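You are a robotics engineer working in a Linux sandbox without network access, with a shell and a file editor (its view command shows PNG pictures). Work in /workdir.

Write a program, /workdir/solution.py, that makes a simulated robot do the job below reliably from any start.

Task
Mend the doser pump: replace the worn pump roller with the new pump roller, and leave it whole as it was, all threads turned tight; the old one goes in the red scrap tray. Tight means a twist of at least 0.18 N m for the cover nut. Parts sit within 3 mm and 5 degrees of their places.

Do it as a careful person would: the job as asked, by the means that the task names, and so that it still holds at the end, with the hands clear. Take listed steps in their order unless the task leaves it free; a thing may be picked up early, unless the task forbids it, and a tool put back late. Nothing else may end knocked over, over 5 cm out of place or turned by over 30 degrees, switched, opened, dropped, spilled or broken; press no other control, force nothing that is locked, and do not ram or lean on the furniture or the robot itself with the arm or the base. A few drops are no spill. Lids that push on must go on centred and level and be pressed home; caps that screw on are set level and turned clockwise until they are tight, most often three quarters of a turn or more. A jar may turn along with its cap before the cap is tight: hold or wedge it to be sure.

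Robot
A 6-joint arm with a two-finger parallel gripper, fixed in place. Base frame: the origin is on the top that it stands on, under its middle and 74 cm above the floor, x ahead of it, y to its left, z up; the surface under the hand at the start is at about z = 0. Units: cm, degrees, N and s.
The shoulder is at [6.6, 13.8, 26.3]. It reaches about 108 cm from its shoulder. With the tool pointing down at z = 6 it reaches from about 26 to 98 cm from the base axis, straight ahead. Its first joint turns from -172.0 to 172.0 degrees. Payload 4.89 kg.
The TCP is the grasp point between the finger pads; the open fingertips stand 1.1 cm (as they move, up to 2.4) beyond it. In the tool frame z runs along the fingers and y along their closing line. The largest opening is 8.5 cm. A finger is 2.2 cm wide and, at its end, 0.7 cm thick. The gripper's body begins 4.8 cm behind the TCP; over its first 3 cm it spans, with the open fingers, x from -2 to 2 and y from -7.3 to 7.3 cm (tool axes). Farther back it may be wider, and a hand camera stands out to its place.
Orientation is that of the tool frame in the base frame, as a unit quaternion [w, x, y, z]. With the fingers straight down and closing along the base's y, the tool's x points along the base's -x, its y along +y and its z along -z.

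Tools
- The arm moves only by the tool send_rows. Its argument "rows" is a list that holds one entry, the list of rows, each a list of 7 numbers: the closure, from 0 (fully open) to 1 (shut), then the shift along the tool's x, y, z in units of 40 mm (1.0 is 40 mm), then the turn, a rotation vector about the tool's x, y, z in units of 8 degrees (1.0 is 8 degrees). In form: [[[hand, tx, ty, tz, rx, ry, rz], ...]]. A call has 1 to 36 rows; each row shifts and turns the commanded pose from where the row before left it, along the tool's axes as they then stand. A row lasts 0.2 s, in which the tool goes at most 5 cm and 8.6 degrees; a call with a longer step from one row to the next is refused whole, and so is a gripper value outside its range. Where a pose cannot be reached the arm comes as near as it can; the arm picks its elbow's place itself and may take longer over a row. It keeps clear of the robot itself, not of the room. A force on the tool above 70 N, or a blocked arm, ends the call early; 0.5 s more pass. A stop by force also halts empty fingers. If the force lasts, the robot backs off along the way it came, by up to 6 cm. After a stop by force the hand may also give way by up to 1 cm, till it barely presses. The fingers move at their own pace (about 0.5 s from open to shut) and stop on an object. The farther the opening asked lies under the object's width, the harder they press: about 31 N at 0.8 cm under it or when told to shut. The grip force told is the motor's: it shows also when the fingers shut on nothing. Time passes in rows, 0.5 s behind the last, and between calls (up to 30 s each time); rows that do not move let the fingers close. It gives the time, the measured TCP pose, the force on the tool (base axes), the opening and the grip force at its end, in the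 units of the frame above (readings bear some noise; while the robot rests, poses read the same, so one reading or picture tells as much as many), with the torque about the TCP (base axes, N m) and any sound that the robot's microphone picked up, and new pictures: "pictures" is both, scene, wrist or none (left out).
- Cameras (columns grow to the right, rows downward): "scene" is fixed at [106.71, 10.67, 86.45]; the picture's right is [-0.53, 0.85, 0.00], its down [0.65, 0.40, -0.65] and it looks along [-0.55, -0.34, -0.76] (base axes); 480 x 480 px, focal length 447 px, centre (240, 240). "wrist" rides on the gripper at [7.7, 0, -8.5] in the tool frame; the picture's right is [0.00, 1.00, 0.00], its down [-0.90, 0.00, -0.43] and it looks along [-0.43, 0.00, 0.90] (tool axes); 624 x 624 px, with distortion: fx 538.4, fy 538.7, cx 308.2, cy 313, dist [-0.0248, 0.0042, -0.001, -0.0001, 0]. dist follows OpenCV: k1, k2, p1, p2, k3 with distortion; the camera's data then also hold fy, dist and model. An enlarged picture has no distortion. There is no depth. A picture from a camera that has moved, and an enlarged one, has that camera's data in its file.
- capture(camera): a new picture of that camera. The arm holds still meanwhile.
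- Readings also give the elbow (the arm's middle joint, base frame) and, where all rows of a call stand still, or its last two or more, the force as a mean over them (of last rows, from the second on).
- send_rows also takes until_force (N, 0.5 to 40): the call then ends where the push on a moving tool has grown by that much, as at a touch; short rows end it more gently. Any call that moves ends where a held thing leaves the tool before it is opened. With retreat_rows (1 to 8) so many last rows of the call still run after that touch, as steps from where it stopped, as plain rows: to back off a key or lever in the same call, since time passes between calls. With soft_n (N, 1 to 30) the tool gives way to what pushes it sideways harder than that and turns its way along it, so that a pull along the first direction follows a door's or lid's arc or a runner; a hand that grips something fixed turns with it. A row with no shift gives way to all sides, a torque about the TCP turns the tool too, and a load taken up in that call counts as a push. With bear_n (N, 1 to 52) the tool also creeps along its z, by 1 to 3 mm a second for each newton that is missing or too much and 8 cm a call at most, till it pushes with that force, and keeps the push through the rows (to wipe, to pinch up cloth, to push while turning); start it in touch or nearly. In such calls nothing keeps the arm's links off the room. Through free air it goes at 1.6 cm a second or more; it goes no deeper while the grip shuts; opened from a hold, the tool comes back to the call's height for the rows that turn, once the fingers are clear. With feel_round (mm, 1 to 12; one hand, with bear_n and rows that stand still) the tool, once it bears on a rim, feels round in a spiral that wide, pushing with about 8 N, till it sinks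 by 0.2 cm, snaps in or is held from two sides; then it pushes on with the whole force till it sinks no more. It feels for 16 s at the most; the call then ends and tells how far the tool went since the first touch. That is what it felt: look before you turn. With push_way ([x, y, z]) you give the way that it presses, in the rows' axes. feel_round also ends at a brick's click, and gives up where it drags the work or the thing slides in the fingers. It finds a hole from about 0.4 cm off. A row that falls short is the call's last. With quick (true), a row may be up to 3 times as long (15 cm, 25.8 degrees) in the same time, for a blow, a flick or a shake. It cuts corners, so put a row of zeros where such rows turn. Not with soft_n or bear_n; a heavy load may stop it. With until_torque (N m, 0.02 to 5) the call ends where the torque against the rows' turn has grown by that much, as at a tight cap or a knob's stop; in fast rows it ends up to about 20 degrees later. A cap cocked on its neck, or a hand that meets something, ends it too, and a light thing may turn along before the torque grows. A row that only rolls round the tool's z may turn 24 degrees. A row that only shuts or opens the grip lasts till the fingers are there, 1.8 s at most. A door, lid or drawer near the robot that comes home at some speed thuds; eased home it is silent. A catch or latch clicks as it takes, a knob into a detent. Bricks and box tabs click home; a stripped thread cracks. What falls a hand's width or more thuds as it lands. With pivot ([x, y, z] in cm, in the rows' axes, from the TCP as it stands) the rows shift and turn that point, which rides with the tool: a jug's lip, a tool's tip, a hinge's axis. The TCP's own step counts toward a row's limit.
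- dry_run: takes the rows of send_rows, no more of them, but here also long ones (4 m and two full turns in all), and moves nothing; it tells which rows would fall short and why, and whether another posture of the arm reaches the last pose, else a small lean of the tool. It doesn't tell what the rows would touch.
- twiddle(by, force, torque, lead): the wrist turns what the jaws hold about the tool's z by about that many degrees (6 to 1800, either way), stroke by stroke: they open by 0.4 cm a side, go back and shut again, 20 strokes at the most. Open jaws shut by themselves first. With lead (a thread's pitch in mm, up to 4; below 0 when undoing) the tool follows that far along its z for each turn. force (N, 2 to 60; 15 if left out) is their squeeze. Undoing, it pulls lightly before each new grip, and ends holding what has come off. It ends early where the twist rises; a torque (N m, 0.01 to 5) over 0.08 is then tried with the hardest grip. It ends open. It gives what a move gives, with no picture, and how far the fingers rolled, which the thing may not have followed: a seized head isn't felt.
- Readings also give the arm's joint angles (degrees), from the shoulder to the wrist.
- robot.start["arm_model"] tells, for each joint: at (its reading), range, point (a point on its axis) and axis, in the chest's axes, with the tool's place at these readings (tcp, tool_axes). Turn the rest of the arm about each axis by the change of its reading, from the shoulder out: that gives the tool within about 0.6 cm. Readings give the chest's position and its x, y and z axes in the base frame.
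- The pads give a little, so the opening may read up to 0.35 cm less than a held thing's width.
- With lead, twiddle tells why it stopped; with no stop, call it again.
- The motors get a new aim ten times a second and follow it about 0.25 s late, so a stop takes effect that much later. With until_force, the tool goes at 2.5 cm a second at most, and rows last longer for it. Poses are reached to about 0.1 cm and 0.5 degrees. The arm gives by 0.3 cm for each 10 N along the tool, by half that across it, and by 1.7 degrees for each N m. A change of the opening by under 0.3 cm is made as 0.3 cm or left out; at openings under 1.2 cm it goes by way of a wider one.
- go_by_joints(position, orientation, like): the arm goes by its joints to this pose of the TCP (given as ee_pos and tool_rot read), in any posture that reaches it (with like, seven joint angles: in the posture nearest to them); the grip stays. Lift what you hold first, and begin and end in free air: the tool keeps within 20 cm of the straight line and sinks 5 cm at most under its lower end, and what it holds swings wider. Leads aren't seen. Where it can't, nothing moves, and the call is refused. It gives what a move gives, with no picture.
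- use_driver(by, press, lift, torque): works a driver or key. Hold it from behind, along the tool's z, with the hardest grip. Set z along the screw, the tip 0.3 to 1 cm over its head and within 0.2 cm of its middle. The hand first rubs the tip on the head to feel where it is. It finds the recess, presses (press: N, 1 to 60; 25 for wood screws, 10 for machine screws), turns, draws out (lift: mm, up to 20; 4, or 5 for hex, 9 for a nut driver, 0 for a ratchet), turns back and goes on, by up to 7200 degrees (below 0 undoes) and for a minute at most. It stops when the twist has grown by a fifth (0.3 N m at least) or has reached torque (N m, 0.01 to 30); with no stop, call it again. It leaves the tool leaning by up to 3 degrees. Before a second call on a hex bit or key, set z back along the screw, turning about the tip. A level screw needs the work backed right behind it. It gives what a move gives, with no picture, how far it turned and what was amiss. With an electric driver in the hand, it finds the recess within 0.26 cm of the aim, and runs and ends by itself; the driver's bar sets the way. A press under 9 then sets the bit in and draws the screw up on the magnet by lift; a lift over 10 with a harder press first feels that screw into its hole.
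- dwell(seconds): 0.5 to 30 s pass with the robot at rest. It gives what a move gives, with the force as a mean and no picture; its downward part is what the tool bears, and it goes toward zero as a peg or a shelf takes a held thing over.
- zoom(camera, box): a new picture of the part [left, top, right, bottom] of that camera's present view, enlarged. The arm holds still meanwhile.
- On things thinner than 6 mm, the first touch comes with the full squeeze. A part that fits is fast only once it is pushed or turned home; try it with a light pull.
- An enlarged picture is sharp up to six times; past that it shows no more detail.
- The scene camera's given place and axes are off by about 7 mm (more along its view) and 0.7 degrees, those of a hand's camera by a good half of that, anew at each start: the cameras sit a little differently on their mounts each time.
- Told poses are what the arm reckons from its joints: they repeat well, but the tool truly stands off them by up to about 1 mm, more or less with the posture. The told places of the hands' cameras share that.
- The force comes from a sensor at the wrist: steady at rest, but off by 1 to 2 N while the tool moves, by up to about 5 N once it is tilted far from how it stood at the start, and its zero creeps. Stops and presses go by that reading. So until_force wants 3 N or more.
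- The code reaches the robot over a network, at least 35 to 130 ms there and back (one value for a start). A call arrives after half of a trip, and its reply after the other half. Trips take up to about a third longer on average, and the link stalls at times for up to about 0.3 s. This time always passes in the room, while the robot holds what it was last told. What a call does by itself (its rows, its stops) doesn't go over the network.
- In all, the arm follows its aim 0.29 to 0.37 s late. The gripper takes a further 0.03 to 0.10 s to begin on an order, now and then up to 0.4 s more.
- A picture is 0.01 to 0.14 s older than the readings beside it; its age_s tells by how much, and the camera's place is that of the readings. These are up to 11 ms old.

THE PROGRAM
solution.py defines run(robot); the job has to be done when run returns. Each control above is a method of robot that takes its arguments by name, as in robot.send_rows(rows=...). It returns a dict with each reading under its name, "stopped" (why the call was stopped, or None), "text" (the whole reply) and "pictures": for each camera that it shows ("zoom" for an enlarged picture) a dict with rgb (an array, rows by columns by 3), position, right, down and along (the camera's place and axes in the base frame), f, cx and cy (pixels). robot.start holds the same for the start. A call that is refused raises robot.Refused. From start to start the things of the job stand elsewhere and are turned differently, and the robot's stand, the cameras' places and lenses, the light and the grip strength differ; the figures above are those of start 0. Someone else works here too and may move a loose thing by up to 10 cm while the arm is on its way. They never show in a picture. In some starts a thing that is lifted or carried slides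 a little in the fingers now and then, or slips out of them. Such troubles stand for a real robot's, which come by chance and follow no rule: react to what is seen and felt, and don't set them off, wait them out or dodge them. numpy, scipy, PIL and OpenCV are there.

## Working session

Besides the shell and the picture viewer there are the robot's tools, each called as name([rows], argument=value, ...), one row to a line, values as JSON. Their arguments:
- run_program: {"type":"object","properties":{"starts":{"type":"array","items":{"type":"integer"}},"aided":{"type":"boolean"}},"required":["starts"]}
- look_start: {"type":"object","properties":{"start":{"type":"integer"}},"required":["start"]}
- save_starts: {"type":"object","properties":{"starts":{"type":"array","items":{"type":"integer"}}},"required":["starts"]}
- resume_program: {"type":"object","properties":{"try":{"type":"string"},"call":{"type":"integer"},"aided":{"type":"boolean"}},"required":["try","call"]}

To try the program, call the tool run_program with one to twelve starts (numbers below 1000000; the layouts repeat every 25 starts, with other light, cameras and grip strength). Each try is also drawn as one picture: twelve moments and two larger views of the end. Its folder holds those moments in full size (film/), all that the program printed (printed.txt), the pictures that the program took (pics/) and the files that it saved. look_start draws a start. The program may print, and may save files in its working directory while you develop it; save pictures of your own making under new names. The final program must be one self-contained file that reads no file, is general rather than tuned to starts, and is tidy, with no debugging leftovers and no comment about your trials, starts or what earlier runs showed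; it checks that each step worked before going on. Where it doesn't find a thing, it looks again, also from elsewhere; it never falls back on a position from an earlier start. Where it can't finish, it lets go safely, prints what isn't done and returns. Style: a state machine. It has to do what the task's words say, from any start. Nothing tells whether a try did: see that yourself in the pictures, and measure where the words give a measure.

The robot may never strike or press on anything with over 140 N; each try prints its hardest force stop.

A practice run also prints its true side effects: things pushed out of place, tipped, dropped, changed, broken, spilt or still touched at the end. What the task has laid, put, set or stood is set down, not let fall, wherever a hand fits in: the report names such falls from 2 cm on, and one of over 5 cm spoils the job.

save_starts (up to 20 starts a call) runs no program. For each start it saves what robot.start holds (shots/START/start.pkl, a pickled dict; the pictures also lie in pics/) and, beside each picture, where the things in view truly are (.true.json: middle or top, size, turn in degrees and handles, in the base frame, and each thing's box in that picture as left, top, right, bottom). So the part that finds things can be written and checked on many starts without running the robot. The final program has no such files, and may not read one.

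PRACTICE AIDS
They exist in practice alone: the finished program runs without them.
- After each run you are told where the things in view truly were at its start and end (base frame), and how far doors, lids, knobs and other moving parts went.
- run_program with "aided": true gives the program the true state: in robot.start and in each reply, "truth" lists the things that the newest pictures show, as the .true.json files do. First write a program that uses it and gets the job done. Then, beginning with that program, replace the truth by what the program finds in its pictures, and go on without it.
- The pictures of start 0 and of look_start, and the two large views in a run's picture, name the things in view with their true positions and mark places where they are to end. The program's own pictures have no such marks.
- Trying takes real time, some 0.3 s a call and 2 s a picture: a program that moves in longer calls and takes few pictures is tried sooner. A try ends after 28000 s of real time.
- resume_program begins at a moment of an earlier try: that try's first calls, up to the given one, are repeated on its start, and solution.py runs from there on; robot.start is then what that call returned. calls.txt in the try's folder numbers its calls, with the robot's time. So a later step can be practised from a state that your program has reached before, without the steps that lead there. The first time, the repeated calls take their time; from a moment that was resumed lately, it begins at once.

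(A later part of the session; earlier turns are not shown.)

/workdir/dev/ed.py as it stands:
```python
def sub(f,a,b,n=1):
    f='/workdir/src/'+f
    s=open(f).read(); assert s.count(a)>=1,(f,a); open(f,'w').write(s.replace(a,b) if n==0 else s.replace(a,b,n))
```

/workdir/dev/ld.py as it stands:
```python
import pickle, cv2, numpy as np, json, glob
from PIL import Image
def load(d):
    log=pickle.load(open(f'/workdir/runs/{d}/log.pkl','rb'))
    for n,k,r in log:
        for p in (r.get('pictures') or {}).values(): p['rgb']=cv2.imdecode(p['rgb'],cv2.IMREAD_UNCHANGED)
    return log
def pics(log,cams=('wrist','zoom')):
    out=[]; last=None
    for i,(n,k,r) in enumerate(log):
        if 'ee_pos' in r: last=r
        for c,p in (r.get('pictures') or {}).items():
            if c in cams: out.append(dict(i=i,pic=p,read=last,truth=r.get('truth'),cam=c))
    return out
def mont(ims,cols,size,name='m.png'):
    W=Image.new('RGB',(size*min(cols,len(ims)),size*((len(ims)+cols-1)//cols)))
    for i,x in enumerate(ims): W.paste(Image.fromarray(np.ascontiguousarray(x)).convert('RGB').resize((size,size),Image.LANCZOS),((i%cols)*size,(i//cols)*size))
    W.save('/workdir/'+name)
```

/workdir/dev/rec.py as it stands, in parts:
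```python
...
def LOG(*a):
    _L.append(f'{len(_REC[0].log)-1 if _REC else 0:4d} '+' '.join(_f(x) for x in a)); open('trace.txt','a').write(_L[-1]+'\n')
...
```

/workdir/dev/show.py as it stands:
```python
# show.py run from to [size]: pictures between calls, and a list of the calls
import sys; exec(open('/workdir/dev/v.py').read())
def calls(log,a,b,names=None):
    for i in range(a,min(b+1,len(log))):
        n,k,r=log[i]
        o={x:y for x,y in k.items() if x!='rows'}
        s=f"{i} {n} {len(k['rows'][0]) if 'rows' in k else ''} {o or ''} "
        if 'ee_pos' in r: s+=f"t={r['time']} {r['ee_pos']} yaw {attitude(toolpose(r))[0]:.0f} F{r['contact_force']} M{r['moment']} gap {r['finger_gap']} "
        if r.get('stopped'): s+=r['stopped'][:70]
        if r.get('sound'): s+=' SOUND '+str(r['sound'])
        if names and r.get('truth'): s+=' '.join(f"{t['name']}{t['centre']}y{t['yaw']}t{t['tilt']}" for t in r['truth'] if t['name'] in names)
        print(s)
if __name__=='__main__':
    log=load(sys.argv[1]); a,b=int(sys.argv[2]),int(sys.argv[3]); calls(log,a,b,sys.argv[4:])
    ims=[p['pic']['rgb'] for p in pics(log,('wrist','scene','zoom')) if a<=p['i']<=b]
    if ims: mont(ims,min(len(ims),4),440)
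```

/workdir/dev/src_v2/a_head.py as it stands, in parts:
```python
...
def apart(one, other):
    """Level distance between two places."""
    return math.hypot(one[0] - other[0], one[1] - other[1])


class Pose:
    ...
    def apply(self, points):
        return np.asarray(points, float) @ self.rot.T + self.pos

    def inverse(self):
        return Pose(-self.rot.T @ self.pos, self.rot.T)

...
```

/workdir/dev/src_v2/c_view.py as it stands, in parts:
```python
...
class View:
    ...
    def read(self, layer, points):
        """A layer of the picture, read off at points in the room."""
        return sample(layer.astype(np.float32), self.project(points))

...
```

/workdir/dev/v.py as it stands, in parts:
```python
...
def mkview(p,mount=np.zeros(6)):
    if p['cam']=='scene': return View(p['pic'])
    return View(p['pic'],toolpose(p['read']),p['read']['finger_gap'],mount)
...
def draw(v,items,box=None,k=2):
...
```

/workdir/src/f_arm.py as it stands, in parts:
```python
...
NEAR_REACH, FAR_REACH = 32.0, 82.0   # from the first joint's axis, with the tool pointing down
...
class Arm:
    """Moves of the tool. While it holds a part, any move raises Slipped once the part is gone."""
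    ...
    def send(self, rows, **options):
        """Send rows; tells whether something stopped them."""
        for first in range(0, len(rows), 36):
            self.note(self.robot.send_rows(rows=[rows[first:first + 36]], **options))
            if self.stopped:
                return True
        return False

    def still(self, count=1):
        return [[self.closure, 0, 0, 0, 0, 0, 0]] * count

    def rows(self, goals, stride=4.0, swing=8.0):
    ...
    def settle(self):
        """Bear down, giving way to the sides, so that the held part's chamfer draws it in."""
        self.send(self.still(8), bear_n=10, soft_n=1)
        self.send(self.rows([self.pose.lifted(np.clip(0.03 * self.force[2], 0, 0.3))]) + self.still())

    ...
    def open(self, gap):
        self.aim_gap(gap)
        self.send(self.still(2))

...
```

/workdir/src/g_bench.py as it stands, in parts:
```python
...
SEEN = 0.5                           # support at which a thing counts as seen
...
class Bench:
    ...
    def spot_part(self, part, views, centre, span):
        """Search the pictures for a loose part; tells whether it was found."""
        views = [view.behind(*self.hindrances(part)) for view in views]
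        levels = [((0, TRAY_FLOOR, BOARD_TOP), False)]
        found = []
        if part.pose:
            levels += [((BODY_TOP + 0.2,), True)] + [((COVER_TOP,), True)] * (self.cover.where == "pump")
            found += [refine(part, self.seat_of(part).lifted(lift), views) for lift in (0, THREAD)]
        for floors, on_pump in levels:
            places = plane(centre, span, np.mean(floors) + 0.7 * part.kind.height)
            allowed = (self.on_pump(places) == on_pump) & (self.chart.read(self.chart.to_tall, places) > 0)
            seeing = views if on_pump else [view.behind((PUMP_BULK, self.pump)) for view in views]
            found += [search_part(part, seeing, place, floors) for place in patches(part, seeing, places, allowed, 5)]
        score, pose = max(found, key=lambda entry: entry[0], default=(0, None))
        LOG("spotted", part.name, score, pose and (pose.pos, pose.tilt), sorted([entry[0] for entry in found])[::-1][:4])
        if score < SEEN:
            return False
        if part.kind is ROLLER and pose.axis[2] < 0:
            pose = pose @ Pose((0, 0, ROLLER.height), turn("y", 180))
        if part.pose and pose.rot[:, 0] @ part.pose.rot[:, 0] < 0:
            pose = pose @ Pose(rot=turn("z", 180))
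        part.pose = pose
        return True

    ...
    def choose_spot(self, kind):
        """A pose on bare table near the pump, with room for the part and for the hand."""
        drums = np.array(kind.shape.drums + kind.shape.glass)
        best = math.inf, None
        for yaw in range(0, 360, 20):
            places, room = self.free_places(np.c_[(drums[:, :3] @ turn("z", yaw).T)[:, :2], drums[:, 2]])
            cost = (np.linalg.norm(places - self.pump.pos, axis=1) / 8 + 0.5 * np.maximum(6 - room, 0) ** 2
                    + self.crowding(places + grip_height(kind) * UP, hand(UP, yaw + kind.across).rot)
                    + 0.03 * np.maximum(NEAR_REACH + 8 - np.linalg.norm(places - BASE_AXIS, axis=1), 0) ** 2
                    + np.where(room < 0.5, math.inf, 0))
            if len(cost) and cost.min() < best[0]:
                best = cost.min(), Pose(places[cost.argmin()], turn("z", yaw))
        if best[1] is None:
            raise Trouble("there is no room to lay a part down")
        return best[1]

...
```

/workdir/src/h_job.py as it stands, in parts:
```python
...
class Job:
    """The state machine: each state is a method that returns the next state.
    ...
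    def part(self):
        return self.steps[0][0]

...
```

```bash
cd /workdir; for d in runs/015_*; do awk -v d=${d#runs/} '/STEP/{step=$3" "$4" "$5} / seat /{if($2=="seat" && $3>0.25) print d, step, $3} / felt /{print "      ", substr($0,1,75)}' $d/trace.txt; done; for s in 31 34 27 33; do echo == $s; grep -v -- '-- ' runs/015_start$s/trace.txt | grep -B3 -A4 retry | cut -c1-150; done; cat runs/015_start31/printed.txt
```

```text
015_start10 new roller pump 1.64
        215 felt settle -0.01 [0.05 0.03 -0.01] [-1.20 0.70 0.70] None
015_start10 cover nut 1 0.60
        278 felt settle -0.14 [-0.05 0.07 0.46] [-1.80 1.00 4.80] None
015_start27 cover nut 2 0.46
        366 felt settle -0.20 [-0.03 0.09 0.40] [2.30 -2.60 3.30] None
015_start29 new roller pump 2.24
        215 felt settle 0.34 [-0.08 0.01 0.34] [0.10 0.60 1.00] None
        216 felt feel_round -0.10 [-0.19 0.04 -0.10] [0.70 1.00 1.30] stopped in r
015_start33 new roller pump 2.84
        241 felt settle 1.09 [-0.05 0.01 1.09] [-0.10 -0.40 0.50] None
        242 felt feel_round -0.05 [-0.02 0.03 -0.05] [0.00 -1.50 0.50] stopped in 
015_start34 new roller pump 2.59
        215 felt settle 0.82 [-0.01 0.01 0.82] [0.10 -0.40 0.30] None
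        216 felt feel_round -0.06 [-0.09 -0.02 -0.06] [1.20 0.20 1.30] stopped in 
015_start34 cover nut 1 0.58
        311 felt settle -0.05 [0.02 0.05 0.55] [0.80 -3.30 3.60] None
015_start35 new roller pump 2.36
        235 felt settle -0.05 [-0.03 -0.13 -0.05] [0.10 0.70 0.40] None
015_start35 cover pump  1.93
        277 felt settle 1.85 [-0.02 0.08 1.85] [-0.70 1.30 3.90] None
        278 felt feel_round -0.09 [-0.07 -0.02 -0.09] [0.70 -0.40 1.90] stopped in
015_start6 cover nut 1 0.54
        276 felt settle -0.07 [-0.04 0.01 0.53] [2.40 0.00 2.10] None
015_start9 new roller pump 2.80
        215 felt settle 0.94 [-0.05 -0.02 0.94] [-0.50 0.70 0.90] None
        216 felt feel_round -0.07 [-0.14 -0.04 -0.07] [-0.60 0.80 0.60] stopped in
== 31
 144 pull False 0.40 [0.40 0.80 -0.30]
 144 off 2400.02 [0.03 0.03 5.61]
 149 held [0.61 0.84 0.81] [-0.15 0.06 0.74] [0.03 0.88 -0.00]
 151 retry cover nut 2 keeps slipping from the fingers
 161 spotted cover nut 2 0.93 [[74.28 -22.98 0.38] 0.00] [0.93 0.87 0.56 0.42]
 165 examine 0.62 [0.24 0.01 -0.13] 0.00
 167 approach 0.50 [-0.05 -0.03 -0.03] 0.00
 170 took 2.60 [-0.05 0.00 0.02] [0.00 0.10 0.80]
 175 held [0.84 0.54 0.82] [-0.04 0.07 0.27] [0.26 0.46 -0.00]
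 177 touch down True True [-0.02 0.01 3.83] [0.00 0.10 0.50]
 178 retry cover nut 2 found no place to stand
 182 held [0.91 0.90 0.77] [0.02 -0.02 -0.01] [-0.09 -0.28 0.00]
 185 touch down False True [0.07 0.04 -0.02] [-0.10 0.30 0.10]
 189 check 0.88 [-0.03 0.01 -0.01] 0.00
 189 STEP cover loose
--
 310 STEP cover nut 1 pump
 314 examine 0.05 [0.12 -0.18 -0.00] 0.00
 314 spotted cover nut 1 0.32 [[68.08 -29.40 1.26] 81.45] [0.32 0.27 0.26 0.04]
 314 retry cover nut 1 was not found
 324 spotted cover nut 1 0.92 [[51.44 -22.01 -0.07] 0.00] [0.92 0.92 0.88 0.52]
 328 examine 0.82 [0.04 0.05 0.05] 0.00
 330 approach 0.86 [-0.03 0.02 -0.01] 0.00
 333 took 2.56 [0.02 -0.02 -0.02] [0.10 0.60 0.60]
== 34
 260 STEP cover nut 1 pump
 264 examine 0.80 [0.01 0.03 0.03] 0.00
 266 approach 0.02 [0.01 -0.00 0.00] 0.00
 266 retry cover nut 1 was not where it had been seen
 270 examine 0.02 [0.23 -0.10 0.01] 0.00
 270 spotted cover nut 1 0.92 [[24.80 -16.44 0.92] 79.85] [0.92 0.50 0.44 0.37]
 272 approach 0.74 [-0.01 0.02 -0.05] 79.34
 275 took 2.52 [0.02 -0.01 0.03] [-1.60 2.40 23.70]
--
 281 touch down False True [-0.03 -0.02 0.08] [0.20 -0.70 1.20]
 285 took 2.55 [-0.11 0.03 -0.00] [3.80 -2.20 0.70]
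 289 touch down False True [-0.07 0.05 0.24] [-1.60 0.00 0.70]
 292 retry cover nut 1 could not be stood up
 296 examine 0.92 [-0.04 0.03 -0.14] 0.00
 298 approach 0.85 [0.01 -0.01 -0.05] 0.00
 301 took 2.59 [-0.01 0.01 0.06] [-0.20 -0.90 1.10]
 307 held [0.83 0.82 0.79] [0.17 -0.00 0.09] [-0.10 0.54 0.00]
== 27
 217 STEP rotor bridge pump
 221 examine 0.70 [0.00 0.04 0.01] 0.00
 223 approach 0.05 [0.10 0.05 0.00] 0.00
 223 retry rotor bridge was not where it had been seen
 227 examine 0.02 [0.12 -0.10 0.01] 0.00
 227 spotted rotor bridge 0.77 [[59.22 -18.46 -0.03] 0.00] [0.77 0.22 0.00 0.00]
 229 approach 0.69 [-0.06 -0.01 -0.01] 0.00
 232 took 2.17 [-0.01 -0.03 0.01] [-0.10 -0.30 1.40]
== 33
 212 touch down False True [0.01 -0.02 -0.15] [0.20 -0.20 0.30]
 216 took 2.31 [-0.09 -0.02 -0.07] [0.60 0.20 0.90]
 220 touch down False True [-0.00 -0.04 0.06] [-1.30 -0.20 1.40]
 223 retry new roller could not be stood up
 227 examine 0.85 [-0.05 0.02 -0.08] 0.00
 229 approach 0.92 [-0.04 -0.04 -0.04] 0.00
 232 took 2.31 [0.03 -0.02 0.01] [0.10 0.20 0.70]
 237 held [0.82 0.79 0.82] [-0.07 -0.05 0.02] [-0.18 -0.76 -0.00]
The pump is mended.
real 1912 retries 3
```

```bash
cd /workdir; python dev/show.py 015_start34 266 277 'cover nut' | cut -c1-260
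```

```text
266 capture  {'camera': 'wrist'} cover nut[31.7, -35.0, 1.9]y130.0t0 cover nut[25.0, -18.3, 1.1]y171.0t79
267 send_rows 10  t=556.3 [25.84, -28.98, 20.97] yaw -153 F[-0.1, -0.5, -0.1] M[0.05, 0.02, 0.0] gap 6.51 cover nut[31.7, -35.0, 1.9]y130.0t0 cover nut[25.0, -18.3, 1.1]y171.0t79
268 capture  {'camera': 'wrist'} cover nut[31.7, -35.0, 1.9]y130.0t0 cover nut[25.0, -18.3, 1.1]y171.0t79
269 send_rows 9  t=558.9 [25.84, -28.98, 20.96] yaw -3 F[0.2, -0.7, 0.6] M[0.1, 0.07, 0.0] gap 6.51 cover nut[31.7, -35.0, 1.9]y130.0t0 cover nut[25.0, -18.3, 1.1]y171.0t79
270 capture  {'camera': 'wrist'} cover nut[31.7, -35.0, 1.9]y130.0t0 cover nut[25.0, -18.3, 1.1]y171.0t79
271 send_rows 20  t=572.6 [25.17, -19.79, 7.02] yaw -83 F[-0.1, -0.7, 0.5] M[0.09, 0.01, 0.02] gap 6.51 cover nut[31.7, -35.0, 1.9]y130.0t0 cover nut[25.0, -18.3, 1.1]y171.0t79
272 capture  {'camera': 'wrist'} cover nut[31.7, -35.0, 1.9]y130.0t0 cover nut[25.0, -18.3, 1.1]y171.0t79
273 send_rows 3  t=574.0 [25.22, -20.37, 5.41] yaw -84 F[0.1, -0.6, 0.5] M[0.07, 0.05, 0.02] gap 3.81 cover nut[31.7, -35.0, 1.9]y130.0t0 cover nut[25.0, -18.3, 1.1]y171.0t79
274 send_rows 10 {'until_force': 5.0} t=576.8 [25.17, -19.81, 2.95] yaw -84 F[-0.1, -0.8, 0.6] M[0.1, 0.02, 0.0] gap 3.81 cover nut[31.7, -35.0, 1.9]y130.0t0 cover nut[25.0, -18.3, 1.1]y171.0t79
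275 send_rows 2  t=578.1 [25.17, -19.81, 2.95] yaw -84 F[-1.6, 2.4, 23.7] M[0.44, 0.13, 0.01] gap 2.52 cover nut[31.7, -35.0, 1.9]y130.0t0 cover nut[25.0, -18.2, 1.1]y171.0t80
276 send_rows 9 {'until_force': 40.0} t=580.7 [25.14, -19.84, 6.6] yaw -84 F[0.1, -1.0, 0.0] M[0.13, 0.05, -0.01] gap 2.52 cover nut[31.7, -35.0, 1.9]y130.0t0 cover nut[25.0, -18.3, 4.8]y171.0t80
277 dry_run 13  cover nut[31.7, -35.0, 1.9]y130.0t0 cover nut[25.0, -18.3, 4.8]y171.0t80
```

View /workdir/m.png

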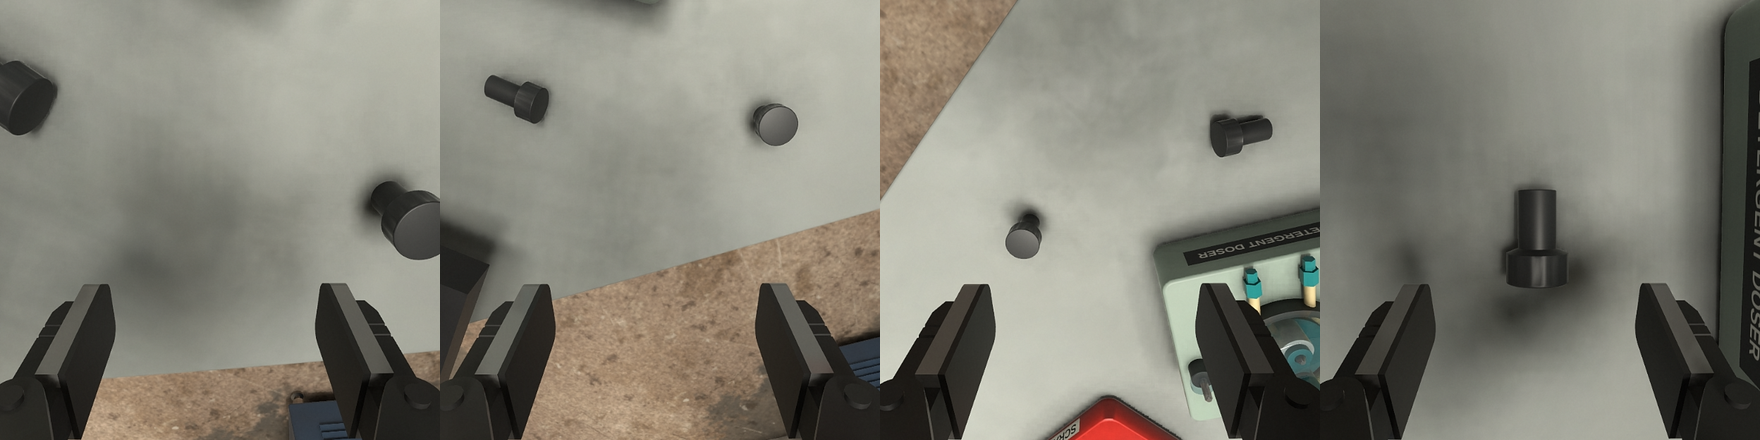

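```bash
cd /workdir; cat > /tmp/e.py <<'E'
exec(open('/workdir/dev/ed.py').read())
sub('f_arm.py','self.send(self.still(8), bear_n=10, soft_n=1)','self.send(self.still(12), bear_n=10, soft_n=1)')
sub('g_bench.py','''        score, pose = max(found, key=lambda entry: entry[0], default=(0, None))
''','''        score, pose = max((entry for entry in found if entry[0] > SEEN), default=(0, None),
                          key=lambda entry: entry[0] - apart(entry[1].pos, centre) / 200)
''')
sub('g_bench.py','''        if score < SEEN:
            return False
        if part.kind''','''        if pose is None:
            return False
        if part.kind''')
sub('g_bench.py','''                    + 0.03 * np.maximum(NEAR_REACH + 8''','''                    + 0.02 * np.maximum(16 - self.chart.read(self.chart.to_tall, places), 0) ** 2
                    + 0.03 * np.maximum(NEAR_REACH + 8''')
E
python /tmp/e.py
cat > dev/x3.py <<'E'
# practice only: let go of the carried part at random moments, to exercise the recovery
import random as _rnd
_job=[]; _send=Arm.send; _init=Job.__init__; _P=0.07; _drops=[]
def _i(self,robot):
    _init(self,robot); _job.append(self); _rnd.seed(int(abs(robot.start['ee_pos'][0]*1000+robot.start['ee_pos'][1]*77))+_SEED)
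Job.__init__=_i
def _s(self,rows,**o):
    j=_job[0] if _job else None
    if j and j.steps and self.held_width and j.part.where=='hand' and not o and len(rows)>4 and len(_drops)<4 and _rnd.random()<_P*len(rows)/8:
        k=_rnd.randrange(1,len(rows)); _send(self,rows[:k]); w=self.held_width
        self.open(self.gap+0.8); _drops.append(1); LOG('DROP',j.part.name,j.goal,self.pose.pos,'pump frame',j.bench.pump.inverse().apply(self.pose.pos))
        self.open(0.0); raise Slipped
    return _send(self,rows,**o)
Arm.send=_s
_SEED=1
E
dev/build.sh dev/x3.py
```

```text
1647 solution.py
```

run_program(starts=[0,1,2,3,4,5,6,7,8,9,10,11], aided=true)

```text
start 0: the program ran to its end; ended at 1067 s after 540 calls; force stops 0; side effects: none; picture: runs/016_start0/film.png
truly, at the start (base frame, cm): doser pump middle [53.8, -18.3, 4.8], turned -172.0 degrees; pump roller middle [78.2, -17.8, 2.0], turned 27.0 degrees; pump roller middle [54.3, -21.8, 7.4], turned -172.0 degrees; rotor bridge middle [54.0, -19.3, 9.7], turned -172.0 degrees; pump cover middle [54.0, -19.3, 9.4], turned -172.0 degrees; cover nut middle [60.7, -18.3, 9.6], turned -172.0 degrees; cover nut middle [47.3, -20.3, 9.6], turned -172.0 degrees; worn pump roller middle [53.6, -16.8, 7.4], turned -172.0 degrees; doser scrap tray top [31.5, -23.2, 0.4], turned 164.0 degrees
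truly, at the end (base frame, cm): doser pump middle [53.6, -18.2, 4.8], turned -174.0 degrees; pump roller middle [53.4, -16.7, 7.4], turned -42.0 degrees; pump roller middle [54.0, -21.7, 7.4], turned -174.0 degrees; rotor bridge middle [53.7, -19.2, 9.7], turned -174.0 degrees; pump cover middle [53.7, -19.2, 9.4], turned -174.0 degrees; cover nut middle [57.6, -11.6, 6.9], turned 134.0 degrees; cover nut middle [46.9, -19.9, 9.6], turned -136.0 degrees; worn pump roller middle [31.7, -23.4, 1.6], turned -30.0 degrees; doser scrap tray top [31.5, -23.2, 0.4], turned 164.0 degrees; red scrap tray middle [31.5, -23.2, 1.5], turned 164.0 degrees; yellow parts board middle [84.6, -24.1, 1.1], turned 157.0 degrees
Not finished: the cover nut 2 could not be gripped.
Not done: cover nut 2, to go on the pump.
real 1810 retries 17

start 1: the program ran to its end; ended at 1149 s after 542 calls; force stops 0; side effects: doser worn roller was dropped, not set down; picture: runs/016_start1/film.png
truly, at the start (base frame, cm): doser pump middle [54.6, -30.4, 4.8], turned -170.0 degrees; pump roller middle [52.7, -6.7, 1.2], turned -177.0 degrees; pump roller middle [55.2, -33.9, 7.4], turned -170.0 degrees; rotor bridge middle [54.8, -31.4, 9.7], turned -170.0 degrees; pump cover middle [54.8, -31.4, 9.4], turned -170.0 degrees; cover nut middle [61.5, -30.2, 9.6], turned -170.0 degrees; cover nut middle [48.1, -32.6, 9.6], turned -170.0 degrees; worn pump roller middle [54.3, -29.0, 7.4], turned -170.0 degrees; doser scrap tray top [28.4, -23.8, 0.4], turned 158.0 degrees; yellow parts board middle [83.4, -26.4, 1.1], turned 172.0 degrees
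truly, at the end (base frame, cm): doser pump middle [54.6, -30.4, 4.8], turned -170.0 degrees; pump roller middle [54.4, -28.9, 7.4], turned -151.0 degrees; pump roller middle [55.2, -33.8, 7.4], turned -170.0 degrees; rotor bridge middle [54.8, -31.4, 9.7], turned -170.0 degrees; pump cover middle [54.8, -31.4, 9.4], turned -171.0 degrees; cover nut middle [61.5, -30.3, 9.6], turned 85.0 degrees; cover nut middle [48.1, -32.5, 9.6], turned 95.0 degrees; worn pump roller middle [28.5, -24.1, 1.6], turned -14.0 degrees; doser scrap tray top [28.4, -23.8, 0.4], turned 158.0 degrees; amber cup middle [35.5, -47.0, 4.6], turned -4.0 degrees; doser pump leaflet middle [77.3, -53.1, 13.3], turned -177.0 degrees; red scrap tray middle [28.4, -23.8, 1.5], turned 158.0 degrees; yellow parts board middle [83.4, -26.4, 1.1], turned 172.0 degrees
The pump is mended.
real 1958 retries 7

start 2: the program ran to its end; ended at 1137 s after 512 calls; force stops 0; side effects: doser worn roller was dropped, not set down; picture: runs/016_start2/film.png
truly, at the start (base frame, cm): doser pump middle [55.5, -31.5, 4.8], turned 178.0 degrees; pump roller middle [60.4, -3.3, 1.2], turned 141.0 degrees; pump roller middle [55.4, -35.0, 7.4], turned 178.0 degrees; rotor bridge middle [55.5, -32.5, 9.7], turned 178.0 degrees; pump cover middle [55.5, -32.5, 9.4], turned 178.0 degrees; cover nut middle [62.3, -32.8, 9.6], turned 178.0 degrees; cover nut middle [48.7, -32.3, 9.6], turned 178.0 degrees; worn pump roller middle [55.6, -30.0, 7.4], turned 178.0 degrees; doser scrap tray top [30.7, -21.2, 0.4], turned 32.0 degrees; red scrap tray middle [30.7, -21.2, 1.5], turned 32.0 degrees
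truly, at the end (base frame, cm): doser pump middle [55.5, -31.4, 4.8], turned 178.0 degrees; pump roller middle [55.6, -29.9, 7.4], turned 155.0 degrees; pump roller middle [55.4, -34.9, 7.4], turned 178.0 degrees; rotor bridge middle [55.4, -32.4, 9.7], turned -2.0 degrees; pump cover middle [55.5, -32.4, 9.4], turned 178.0 degrees; cover nut middle [62.2, -32.7, 9.6], turned 111.0 degrees; cover nut middle [48.7, -32.2, 9.6], turned -120.0 degrees; worn pump roller middle [30.5, -21.1, 1.6], turned -174.0 degrees; doser scrap tray top [30.7, -21.2, 0.4], turned 32.0 degrees; amber cup middle [35.5, -47.0, 4.6], turned -4.0 degrees; doser pump leaflet middle [76.2, -52.9, 13.3], turned -177.0 degrees; red scrap tray middle [30.7, -21.2, 1.5], turned 32.0 degrees
The pump is mended.
real 1944 retries 5

start 3: the program ran to its end; ended at 711 s after 332 calls; force stops 0; side effects: doser worn roller was dropped, not set down; picture: runs/016_start3/film.png
truly, at the start (base frame, cm): doser pump middle [37.9, 3.1, 4.8], turned -82.0 degrees; pump roller middle [25.1, 22.7, 2.0], turned -127.0 degrees; pump roller middle [41.4, 3.5, 7.4], turned -82.0 degrees; rotor bridge middle [38.9, 3.2, 9.7], turned -82.0 degrees; pump cover middle [38.9, 3.2, 9.4], turned -82.0 degrees; cover nut middle [38.0, 9.9, 9.6], turned -82.0 degrees; cover nut middle [39.8, -3.6, 9.6], turned -82.0 degrees; worn pump roller middle [36.4, 2.9, 7.4], turned -82.0 degrees; doser scrap tray top [56.0, -26.8, 0.4], turned -77.0 degrees; red scrap tray middle [56.0, -26.8, 1.5], turned -77.0 degrees; amber cup middle [68.2, -1.7, 4.6], turned 131.0 degrees
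truly, at the end (base frame, cm): doser pump middle [37.9, 3.1, 4.8], turned -82.0 degrees; pump roller middle [25.1, 22.7, 2.0], turned -127.0 degrees; pump roller middle [41.4, 3.5, 7.4], turned -82.0 degrees; rotor bridge middle [50.9, -11.9, 1.1], turned -80.0 degrees; pump cover middle [36.0, -22.9, 2.2], turned -140.0 degrees; cover nut middle [55.0, -2.9, 1.9], turned 123.0 degrees; cover nut middle [42.0, -33.9, 1.9], turned 119.0 degrees; worn pump roller middle [51.0, -25.9, 1.6], turned 175.0 degrees; doser scrap tray top [56.0, -26.9, 0.4], turned -77.0 degrees; red scrap tray middle [56.0, -26.9, 1.5], turned -77.0 degrees; amber cup middle [68.2, -1.7, 4.6], turned 131.0 degrees
Not finished: the worn roller could not be gripped.
Not done: worn roller, to go in the tray.
Not done: new roller, to go on the pump.
Not done: rotor bridge, to go on the pump.
Not done: cover, to go on the pump.
Not done: cover nut 1, to go on the pump.
Not done: cover nut 2, to go on the pump.
real 1205 retries 13

start 4: the program ran to its end; ended at 943 s after 480 calls; force stops 0; side effects: none; picture: runs/016_start4/film.png
truly, at the start (base frame, cm): doser pump middle [54.1, -14.1, 4.8], turned -101.0 degrees; pump roller middle [66.3, -27.9, 1.2], turned 81.0 degrees; pump roller middle [57.5, -14.7, 7.4], turned -101.0 degrees; rotor bridge middle [55.1, -14.2, 9.7], turned -101.0 degrees; pump cover middle [55.1, -14.2, 9.4], turned -101.0 degrees; cover nut middle [56.4, -7.6, 9.6], turned -101.0 degrees; cover nut middle [53.7, -20.9, 9.6], turned -101.0 degrees; worn pump roller middle [52.6, -13.8, 7.4], turned -101.0 degrees; doser scrap tray top [31.2, -21.9, 0.4], turned 172.0 degrees; amber cup middle [35.5, -47.0, 4.6], turned -4.0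 degrees; red scrap tray middle [31.2, -21.9, 1.5], turned 172.0 degrees; glass cloth middle [-0.1, -34.0, 2.4], its own corners [[8.4, -28.8, 1.3], [4.0, -41.6, 0.1], [-2.1, -34.6, 5.8], [-8.5, -20.9, 0.2]], 25% lying open
truly, at the end (base frame, cm): doser pump middle [54.0, -14.0, 4.8], turned -101.0 degrees; pump roller middle [52.5, -13.7, 7.4], turned -23.0 degrees; pump roller middle [57.5, -14.7, 7.4], turned -101.0 degrees; rotor bridge middle [55.0, -14.3, 9.5], turned -16.0 degrees; pump cover middle [72.0, 1.8, 2.2], turned -20.0 degrees; cover nut middle [59.1, -31.3, 1.9], turned 111.0 degrees; cover nut middle [41.1, 1.7, 1.9], turned 155.0 degrees; worn pump roller middle [31.4, -22.0, 1.6], turned 90.0 degrees; doser scrap tray top [31.2, -21.9, 0.4], turned 172.0 degrees; red scrap tray middle [31.2, -21.9, 1.5], turned 172.0 degrees; yellow parts board middle [83.3, -20.6, 1.1], turned -175.0 degrees
Not finished: the rotor bridge was not found.
Not done: rotor bridge, to go on the pump.
Not done: cover, to go on the pump.
Not done: cover nut 1, to go on the pump.
Not done: cover nut 2, to go on the pump.
real 1530 retries 13

start 5: the program ran to its end; ended at 980 s after 439 calls; force stops 0; side effects: none; picture: runs/016_start5/film.png
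truly, at the start (base frame, cm): doser pump middle [58.1, -13.0, 4.8], turned 176.0 degrees; pump roller middle [55.1, -28.3, 1.2], turned 47.0 degrees; pump roller middle [57.8, -16.5, 7.4], turned 176.0 degrees; rotor bridge middle [58.0, -14.0, 9.7], turned 176.0 degrees; pump cover middle [58.0, -14.0, 9.4], turned 176.0 degrees; cover nut middle [64.8, -14.4, 9.6], turned 176.0 degrees; cover nut middle [51.2, -13.5, 9.6], turned 176.0 degrees; worn pump roller middle [58.2, -11.5, 7.4], turned 176.0 degrees; doser scrap tray top [31.4, -23.7, 0.4], turned 89.0 degrees; yellow parts board middle [84.4, -20.7, 1.1], turned 173.0 degrees
truly, at the end (base frame, cm): doser pump middle [58.0, -13.0, 4.8], turned 176.0 degrees; pump roller middle [58.1, -11.5, 7.4], turned 89.0 degrees; pump roller middle [57.7, -16.5, 7.4], turned 176.0 degrees; rotor bridge middle [57.9, -14.1, 9.7], turned -4.0 degrees; pump cover middle [58.0, -14.0, 9.4], turned 176.0 degrees; cover nut middle [64.7, -14.5, 9.6], turned 49.0 degrees; cover nut middle [51.1, -13.6, 9.6], turned -71.0 degrees; worn pump roller middle [31.7, -23.6, 1.6], turned -90.0 degrees; doser scrap tray top [31.4, -23.7, 0.4], turned 89.0 degrees; yellow parts board middle [84.4, -20.7, 1.1], turned 173.0 degrees; red scrap tray middle [31.4, -23.7, 1.5], turned 89.0 degrees; doser pump leaflet middle [72.2, -48.6, 13.3], turned -177.0 degrees
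The pump is mended.
real 1662 retries 2

start 6: the program ran to its end; ended at 2464 s after 805 calls; force stops 0; side effects: none; picture: runs/016_start6/film.png
truly, at the start (base frame, cm): doser pump middle [44.6, -5.0, 4.8], turned -82.0 degrees; pump roller middle [35.3, 13.3, 2.0], turned 95.0 degrees; pump roller middle [48.0, -4.5, 7.4], turned -82.0 degrees; rotor bridge middle [45.6, -4.9, 9.7], turned -82.0 degrees; pump cover middle [45.6, -4.9, 9.4], turned -82.0 degrees; cover nut middle [44.6, 1.9, 9.6], turned -82.0 degrees; cover nut middle [46.5, -11.6, 9.6], turned -82.0 degrees; worn pump roller middle [43.1, -5.2, 7.4], turned -82.0 degrees; doser scrap tray top [61.3, -32.2, 0.4], turned 142.0 degrees; doser pump leaflet middle [52.3, 24.1, 13.3], turned -46.0 degrees; amber cup middle [75.3, -8.8, 4.6], turned 131.0 degrees
truly, at the end (base frame, cm): doser pump middle [44.5, -5.1, 4.8], turned -82.0 degrees; pump roller middle [43.0, -5.3, 7.4], turned 133.0 degrees; pump roller middle [48.0, -4.6, 7.4], turned -82.0 degrees; rotor bridge middle [45.5, -5.0, 9.7], turned -82.0 degrees; pump cover middle [45.6, -5.0, 9.4], turned -82.0 degrees; cover nut middle [47.5, 1.1, 7.7], turned -67.0 degrees; cover nut middle [46.5, -11.7, 9.6], turned -43.0 degrees; worn pump roller middle [61.1, -32.1, 1.6], turned 166.0 degrees; doser scrap tray top [61.3, -32.2, 0.4], turned 142.0 degrees; doser pump leaflet middle [52.3, 24.1, 13.3], turned -46.0 degrees; yellow parts board middle [24.7, 13.1, 1.1], turned -34.0 degrees; amber cup middle [75.3, -8.8, 4.6], turned 131.0 degrees
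Not finished: the cover nut 2 was not found.
Not done: cover nut 2, to go on the pump.
real 3839 retries 14

start 7: the program did not end by itself; ended at 23329 s after 15094 calls; force stops 0; side effects: doser pump bridge is still touched; picture: runs/016_start7/film.png
truly, at the start (base frame, cm): doser pump middle [60.2, -21.9, 4.8], turned -158.0 degrees; pump roller middle [64.9, -36.6, 1.2], turned 178.0 degrees; pump roller middle [61.5, -25.2, 7.4], turned -158.0 degrees; rotor bridge middle [60.6, -22.8, 9.7], turned -158.0 degrees; pump cover middle [60.6, -22.8, 9.4], turned -158.0 degrees; cover nut middle [66.9, -20.3, 9.6], turned -158.0 degrees; cover nut middle [54.3, -25.4, 9.6], turned -158.0 degrees; worn pump roller middle [59.7, -20.5, 7.4], turned -158.0 degrees; doser scrap tray top [29.5, -23.9, 0.4], turned -162.0 degrees
truly, at the end (base frame, cm): doser pump middle [60.2, -21.8, 4.8], turned -158.0 degrees; pump roller middle [59.7, -20.4, 7.4], turned 138.0 degrees; pump roller middle [61.5, -25.1, 7.4], turned -158.0 degrees; rotor bridge middle [72.7, -5.8, 4.7], turned 61.0 degrees; pump cover middle [54.7, -0.9, 2.2], turned 180.0 degrees; cover nut middle [43.6, -35.9, 1.9], turned 57.0 degrees; worn pump roller middle [29.5, -23.8, 1.6], turned -105.0 degrees; doser scrap tray top [29.5, -23.9, 0.4], turned -162.0 degrees; yellow parts board middle [86.8, -23.7, 1.1], turned -164.0 degrees

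start 8: the program ran to its end; ended at 153 s after 64 calls; force stops 0; side effects: none; picture: runs/016_start8/film.png
truly, at the start (base frame, cm): doser pump middle [44.6, -10.5, 4.8], turned -83.0 degrees; pump roller middle [43.2, 6.9, 1.2], turned 50.0 degrees; pump roller middle [48.1, -10.1, 7.4], turned -83.0 degrees; rotor bridge middle [45.6, -10.4, 9.7], turned -83.0 degrees; pump cover middle [45.6, -10.4, 9.4], turned -83.0 degrees; cover nut middle [44.8, -3.7, 9.6], turned -83.0 degrees; cover nut middle [46.4, -17.2, 9.6], turned -83.0 degrees; worn pump roller middle [43.1, -10.7, 7.4], turned -83.0 degrees; doser scrap tray top [63.8, -35.6, 0.4], turned -14.0 degrees; red scrap tray middle [63.8, -35.6, 1.5], turned -14.0 degrees
truly, at the end (base frame, cm): doser pump middle [44.6, -10.5, 4.8], turned -83.0 degrees; pump roller middle [43.2, 6.9, 1.2], turned 50.0 degrees; pump roller middle [48.1, -10.1, 7.4], turned -83.0 degrees; rotor bridge middle [45.6, -10.4, 9.7], turned -83.0 degrees; pump cover middle [45.6, -10.4, 9.4], turned -83.0 degrees; cover nut middle [44.8, -3.7, 9.6], turned -83.0 degrees; cover nut middle [46.4, -17.2, 9.6], turned -83.0 degrees; worn pump roller middle [43.1, -10.7, 7.4], turned -83.0 degrees; doser scrap tray top [63.8, -35.6, 0.4], turned -14.0 degrees
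Not finished: the new roller was not found.
Not done: cover nut 1, to go aside.
Not done: cover nut 2, to go aside.
Not done: cover, to go aside.
Not done: rotor bridge, to go aside.
Not done: worn roller, to go in the tray.
Not done: new roller, to go on the pump.
Not done: rotor bridge, to go on the pump.
Not done: cover, to go on the pump.
Not done: cover nut 1, to go on the pump.
Not done: cover nut 2, to go on the pump.
real 264 retries 0

start 9: the program ran to its end; ended at 1352 s after 642 calls; force stops 0; side effects: none; picture: runs/016_start9/film.png
truly, at the start (base frame, cm): doser pump middle [40.8, -15.1, 4.8], turned -79.0 degrees; pump roller middle [48.7, -1.8, 1.2], turned 21.0 degrees; pump roller middle [44.3, -14.5, 7.4], turned -79.0 degrees; rotor bridge middle [41.8, -15.0, 9.7], turned -79.0 degrees; pump cover middle [41.8, -15.0, 9.4], turned -79.0 degrees; cover nut middle [40.5, -8.3, 9.6], turned -79.0 degrees; cover nut middle [43.1, -21.6, 9.6], turned -79.0 degrees; worn pump roller middle [39.4, -15.4, 7.4], turned -79.0 degrees; doser scrap tray top [62.1, -30.4, 0.4], turned -46.0 degrees
truly, at the end (base frame, cm): doser pump middle [40.7, -15.1, 4.8], turned -79.0 degrees; pump roller middle [48.7, -1.8, 1.2], turned 21.0 degrees; pump roller middle [44.2, -14.5, 7.4], turned -79.0 degrees; rotor bridge middle [83.9, -12.7, 1.1], turned 160.0 degrees; pump cover middle [42.8, -41.1, 2.2], turned -160.0 degrees; cover nut middle [31.8, -35.0, 1.9], turned 130.0 degrees; cover nut middle [25.8, -29.1, 1.9], turned 128.0 degrees; worn pump roller middle [39.3, -15.4, 7.4], turned -79.0 degrees; doser scrap tray top [62.1, -30.4, 0.4], turned -46.0 degrees; amber cup middle [71.8, -5.3, 4.6], turned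 131.0 degrees; glass cloth middle [87.8, -39.7, 2.4], its own corners [[78.1, -37.3, 1.3], [90.2, -31.3, 0.1], [89.6, -40.6, 5.8], [84.4, -54.9, 0.2]], 25% lying open; red scrap tray middle [62.1, -30.4, 1.5], turned -46.0 degrees
Not finished: the rotor bridge was not found.
Not done: rotor bridge, to go aside.
Not done: worn roller, to go in the tray.
Not done: new roller, to go on the pump.
Not done: rotor bridge, to go on the pump.
Not done: cover, to go on the pump.
Not done: cover nut 1, to go on the pump.
Not done: cover nut 2, to go on the pump.
real 2088 retries 13

start 10: the program ran to its end; ended at 820 s after 387 calls; force stops 0; side effects: doser scrap tray was pushed out of place; doser worn roller was dropped, not set down; doser scrap tray was dropped, not set down; picture: runs/016_start10/film.png
truly, at the start (base frame, cm): doser pump middle [53.6, -5.1, 4.8], turned -180.0 degrees; pump roller middle [71.4, -30.8, 2.0], turned -151.0 degrees; pump roller middle [53.6, -8.6, 7.4], turned -180.0 degrees; rotor bridge middle [53.6, -6.1, 9.7], turned -180.0 degrees; pump cover middle [53.6, -6.1, 9.4], turned -180.0 degrees; cover nut middle [60.4, -6.1, 9.6], turned -180.0 degrees; cover nut middle [46.8, -6.2, 9.6], turned -180.0 degrees; worn pump roller middle [53.6, -3.6, 7.4], turned -180.0 degrees; doser scrap tray top [29.3, -23.3, 0.4], turned -148.0 degrees; yellow parts board middle [81.0, -23.1, 1.1], turned 153.0 degrees
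truly, at the end (base frame, cm): doser pump middle [53.7, -5.0, 4.8], turned -179.0 degrees; pump roller middle [71.4, -30.8, 2.0], turned -151.0 degrees; pump roller middle [53.7, -8.5, 7.4], turned -179.0 degrees; rotor bridge middle [72.6, -0.2, 1.1], turned -180.0 degrees; pump cover middle [86.7, 0.9, 2.2], turned -180.0 degrees; cover nut middle [48.7, -29.2, 1.9], turned 30.0 degrees; cover nut middle [59.6, -30.2, 1.9], turned 53.0 degrees; worn pump roller middle [15.5, 2.6, 1.2], turned -114.0 degrees; doser scrap tray top [27.6, -18.7, 0.4], turned 123.0 degrees; red scrap tray middle [27.6, -18.7, 1.5], turned 123.0 degrees
Not finished: the worn roller was not found.
Not done: worn roller, to go in the tray.
Not done: new roller, to go on the pump.
Not done: rotor bridge, to go on the pump.
Not done: cover, to go on the pump.
Not done: cover nut 1, to go on the pump.
Not done: cover nut 2, to go on the pump.
real 1362 retries 14

start 11: the program ran to its end; ended at 934 s after 415 calls; force stops 0; side effects: none; picture: runs/016_start11/film.png
truly, at the start (base frame, cm): doser pump middle [48.4, -5.5, 4.8], turned -27.0 degrees; pump roller middle [33.5, 3.7, 1.2], turned 2.0 degrees; pump roller middle [50.0, -2.4, 7.4], turned -27.0 degrees; rotor bridge middle [48.9, -4.6, 9.7], turned -27.0 degrees; pump cover middle [48.9, -4.6, 9.4], turned -27.0 degrees; cover nut middle [42.8, -1.5, 9.6], turned -27.0 degrees; cover nut middle [54.9, -7.7, 9.6], turned -27.0 degrees; worn pump roller middle [47.8, -6.8, 7.4], turned -27.0 degrees; doser scrap tray top [57.9, -30.5, 0.4], turned -73.0 degrees; red scrap tray middle [57.9, -30.5, 1.5], turned -73.0 degrees
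truly, at the end (base frame, cm): doser pump middle [48.3, -5.5, 4.8], turned -27.0 degrees; pump roller middle [47.6, -6.8, 7.4], turned -64.0 degrees; pump roller middle [49.9, -2.4, 7.4], turned -27.0 degrees; rotor bridge middle [48.8, -4.7, 9.7], turned -27.0 degrees; pump cover middle [48.8, -4.6, 9.4], turned -28.0 degrees; cover nut middle [42.7, -1.5, 9.6], turned 65.0 degrees; cover nut middle [54.8, -7.7, 9.6], turned 81.0 degrees; worn pump roller middle [58.0, -30.6, 1.6], turned 165.0 degrees; doser scrap tray top [57.9, -30.5, 0.4], turned -73.0 degrees; amber cup middle [71.8, -5.3, 4.6], turned 131.0 degrees; doser pump leaflet middle [48.9, 25.2, 13.3], turned -45.0 degrees; red scrap tray middle [57.9, -30.5, 1.5], turned -73.0 degrees
The pump is mended.
real 1684 retries 1
```

```bash
cd /workdir; cat runs/016_start8/trace.txt | cut -c1-140; for s in 0 1 2 3 4 5 6 7 9 10 11; do echo == $s; grep -E "DROP|retry" runs/016_start$s/trace.txt | cut -c1-130 | awk '{k=$0; sub(/^ *[0-9]+ /,"",k); if(k==p){n++}else{if(n)print "      x"n; n=0; print $0}; p=k} END{if(n)print "      x"n}' | head -14; done
```

```text
   0 -- survey
   2 -- calibrate
  22 survey 0.18 [45.58 -10.37 -0.00] -83.22 [-0.19 0.09 -0.42] [0.04 -0.19 0.17] 0.64
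  22 -- plan
  22 spotted new roller 0 None [0.47 0.27 0.26 0.08]
  32 spotted new roller 0 None [0.29 0.28 0.22 0.00]
  42 spotted new roller 0 None [0.00 0.00 0.00 0.00]
  52 spotted new roller 0 None [0.40 0.31 0.28 0.18]
  62 spotted new roller 0 None [0.00 0.00 0.00 0.00]
== 0
 144 DROP cover loose [54.01 -19.18 20.99] pump frame [0.08 -0.02 20.99]
 145 retry cover keeps slipping from the fingers
 193 retry rotor bridge does not stand where it was put
 203 retry rotor bridge keeps slipping from the fingers
 342 retry cover nut 1 does not go on
 407 DROP cover nut 2 pump [60.58 -17.06 21.07] pump frame [-6.88 -1.41 21.07]
 408 retry cover nut 2 keeps slipping from the fingers
 428 retry cover nut 2 could not be gripped
      x11
== 1
 182 DROP worn roller tray [27.88 -23.72 25.01] pump frame [25.10 -12.30 25.01]
 183 retry worn roller keeps slipping from the fingers
 252 DROP rotor bridge pump [51.50 -23.67 21.00] pump frame [1.84 -8.32 21.00]
 253 retry rotor bridge keeps slipping from the fingers
 276 DROP rotor bridge pump [38.83 -11.45 10.36] pump frame [12.25 -22.52 10.36]
 277 retry rotor bridge keeps slipping from the fingers
 313 retry rotor bridge could not be stood up
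 359 retry cover nut 1 was not where it had been seen
 385 retry cover nut 1 could not be stood up
      x1
== 2
 186 DROP worn roller tray [30.24 -20.97 25.02] pump frame [25.69 -10.48 25.02]
 187 retry worn roller keeps slipping from the fingers
 258 DROP rotor bridge pump [55.52 -32.25 14.17] pump frame [0.04 -0.12 14.17]
 259 retry rotor bridge keeps slipping from the fingers
 321 DROP cover nut 1 pump [58.12 -28.05 20.96] pump frame [-2.43 -4.39 20.96]
 322 retry cover nut 1 keeps slipping from the fingers
 358 retry cover nut 1 could not be stood up
 370 DROP cover nut 1 pump [51.18 -11.88 21.00] pump frame [5.08 -20.31 21.00]
 371 retry cover nut 1 keeps slipping from the fingers
== 3
 186 DROP worn roller tray [56.58 -27.23 25.11] pump frame [32.54 13.26 25.11]
 187 retry worn roller keeps slipping from the fingers
 209 DROP worn roller tray [56.45 -27.25 24.98] pump frame [32.54 13.13 24.98]
 210 retry worn roller keeps slipping from the fingers
 230 retry worn roller could not be gripped
      x10
== 4
 231 DROP rotor bridge pump [55.19 -14.29 18.01] pump frame [-0.04 0.08 18.01]
 232 retry rotor bridge keeps slipping from the fingers
 255 DROP rotor bridge pump [55.04 -14.26 20.97] pump frame [-0.04 -0.07 20.97]
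 256 retry rotor bridge keeps slipping from the fingers
 300 retry rotor bridge was not found
      x1
 334 retry rotor bridge could not be gripped
      x1
 348 retry rotor bridge was not found
      x2
 426 retry rotor bridge could not be gripped
 430 retry rotor bridge was not found
      x2
== 5
 163 DROP rotor bridge loose [74.07 -0.00 10.06] pump frame [-15.15 -15.02 10.06]
 164 retry rotor bridge keeps slipping from the fingers
 256 DROP rotor bridge pump [57.96 -14.03 14.17] pump frame [0.08 -0.02 14.17]
 257 retry rotor bridge keeps slipping from the fingers
== 6
 233 DROP rotor bridge pump [45.66 -4.92 14.13] pump frame [-0.00 0.07 14.13]
 234 retry rotor bridge keeps slipping from the fingers
 360 DROP cover nut 2 pump [44.77 1.66 21.09] pump frame [-6.72 0.17 21.09]
 361 retry cover nut 2 keeps slipping from the fingers
 375 retry cover nut 2 was not found
      x1
 485 retry cover nut 2 was not where it had been seen
 489 retry cover nut 2 was not found
      x4
 721 retry cover nut 2 was not where it had been seen
 725 retry cover nut 2 was not found
      x2
== 7
 129 DROP cover nut 2 loose [45.71 -8.79 13.98] pump frame [8.65 -18.55 13.98]
 130 retry cover nut 2 keeps slipping from the fingers
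 186 DROP rotor bridge loose [72.65 -5.85 20.96] pump frame [-17.42 -11.19 20.96]
 187 retry rotor bridge keeps slipping from the fingers
 271 retry rotor bridge was not where it had been seen
 348 DROP rotor bridge loose [72.81 -5.73 8.07] pump frame [-17.59 -11.30 8.07]
 349 retry rotor bridge keeps slipping from the fingers
 898 DROP rotor bridge loose [72.66 -5.82 8.15] pump frame [-17.42 -11.28 8.15]
 899 retry rotor bridge keeps slipping from the fingers
== 9
 161 DROP rotor bridge loose [46.83 -14.39 20.95] pump frame [0.40 5.21 20.95]
 162 retry rotor bridge keeps slipping from the fingers
 206 retry rotor bridge was not found
      x11
== 10
 161 DROP rotor bridge loose [72.58 -0.13 12.25] pump frame [-19.07 -5.80 12.25]
 162 retry rotor bridge keeps slipping from the fingers
 205 DROP worn roller tray [35.12 -21.60 25.02] pump frame [18.61 15.30 25.02]
 206 retry worn roller keeps slipping from the fingers
 230 DROP worn roller tray [28.78 -23.76 25.12] pump frame [24.96 17.41 25.12]
 231 retry worn roller keeps slipping from the fingers
 245 retry worn roller was not found
      x10
== 11
 209 DROP new roller pump [37.49 1.89 21.03] pump frame [-13.04 0.67 21.03]
 210 retry new roller keeps slipping from the fingers
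```

```bash
cd /workdir; grep -h "spotted new" runs/01[235]_*/trace.txt | awk '{printf "%s ", $5}'; echo; grep "spotted new" runs/012_start8/trace.txt runs/015_start33/trace.txt; cat > /tmp/a.py <<'E'
exec(open('/workdir/dev/v.py').read())
log=load('016_start8'); P=pics(log,('wrist',))[1:]
mount=np.r_[-0.19,0.09,-0.42,np.radians([0.04,-0.19,0.17])]
ims=[]
for p in P[:6]+P[10:16]:
    v=mkview(p,mount); ims.append(draw(v,[],((43.2,6.9,1.2),6),k=3))
mont([i if i.size else np.zeros((9,9,3),np.uint8) for i in ims],6,260)
print([t for t in P[0]['truth'] if t['name']=='pump roller'])
E
python /tmp/a.py
```

```text
0.90 0.93 0.99 0.86 0.90 0.65 1.00 0.97 0.90 0.91 0.95 0.99 0.89 0.90 0.96 0.98 0.91 0.98 0.90 0.90 0.94 0.43 0.13 1.00 0.90 0.69 0.90 0.94 0.93 0.96 0.97 0.91 
runs/012_start8/trace.txt:  22 spotted new roller 0.65 [[42.24 7.78 1.51] 96.29] [0.65 0.33 0.24 0.08]
runs/015_start33/trace.txt:  22 spotted new roller 0.69 [[42.17 7.79 1.48] 96.49] [0.69 0.40 0.32 0.00]
[{'name': 'pump roller', 'centre': [43.2, 6.9, 1.2], 'size': [2.5, 2.5, 2.4], 'yaw': 50.0, 'tilt': 90, 'foot_top_z': [-0.5, 2.8]}, {'name': 'pump roller', 'centre': [48.1, -10.1, 7.4], 'size': [2.5, 2.5, 2.4], 'yaw': -83.0, 'tilt': 0, 'foot_top_z': [6.2, 8.6]}]
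```

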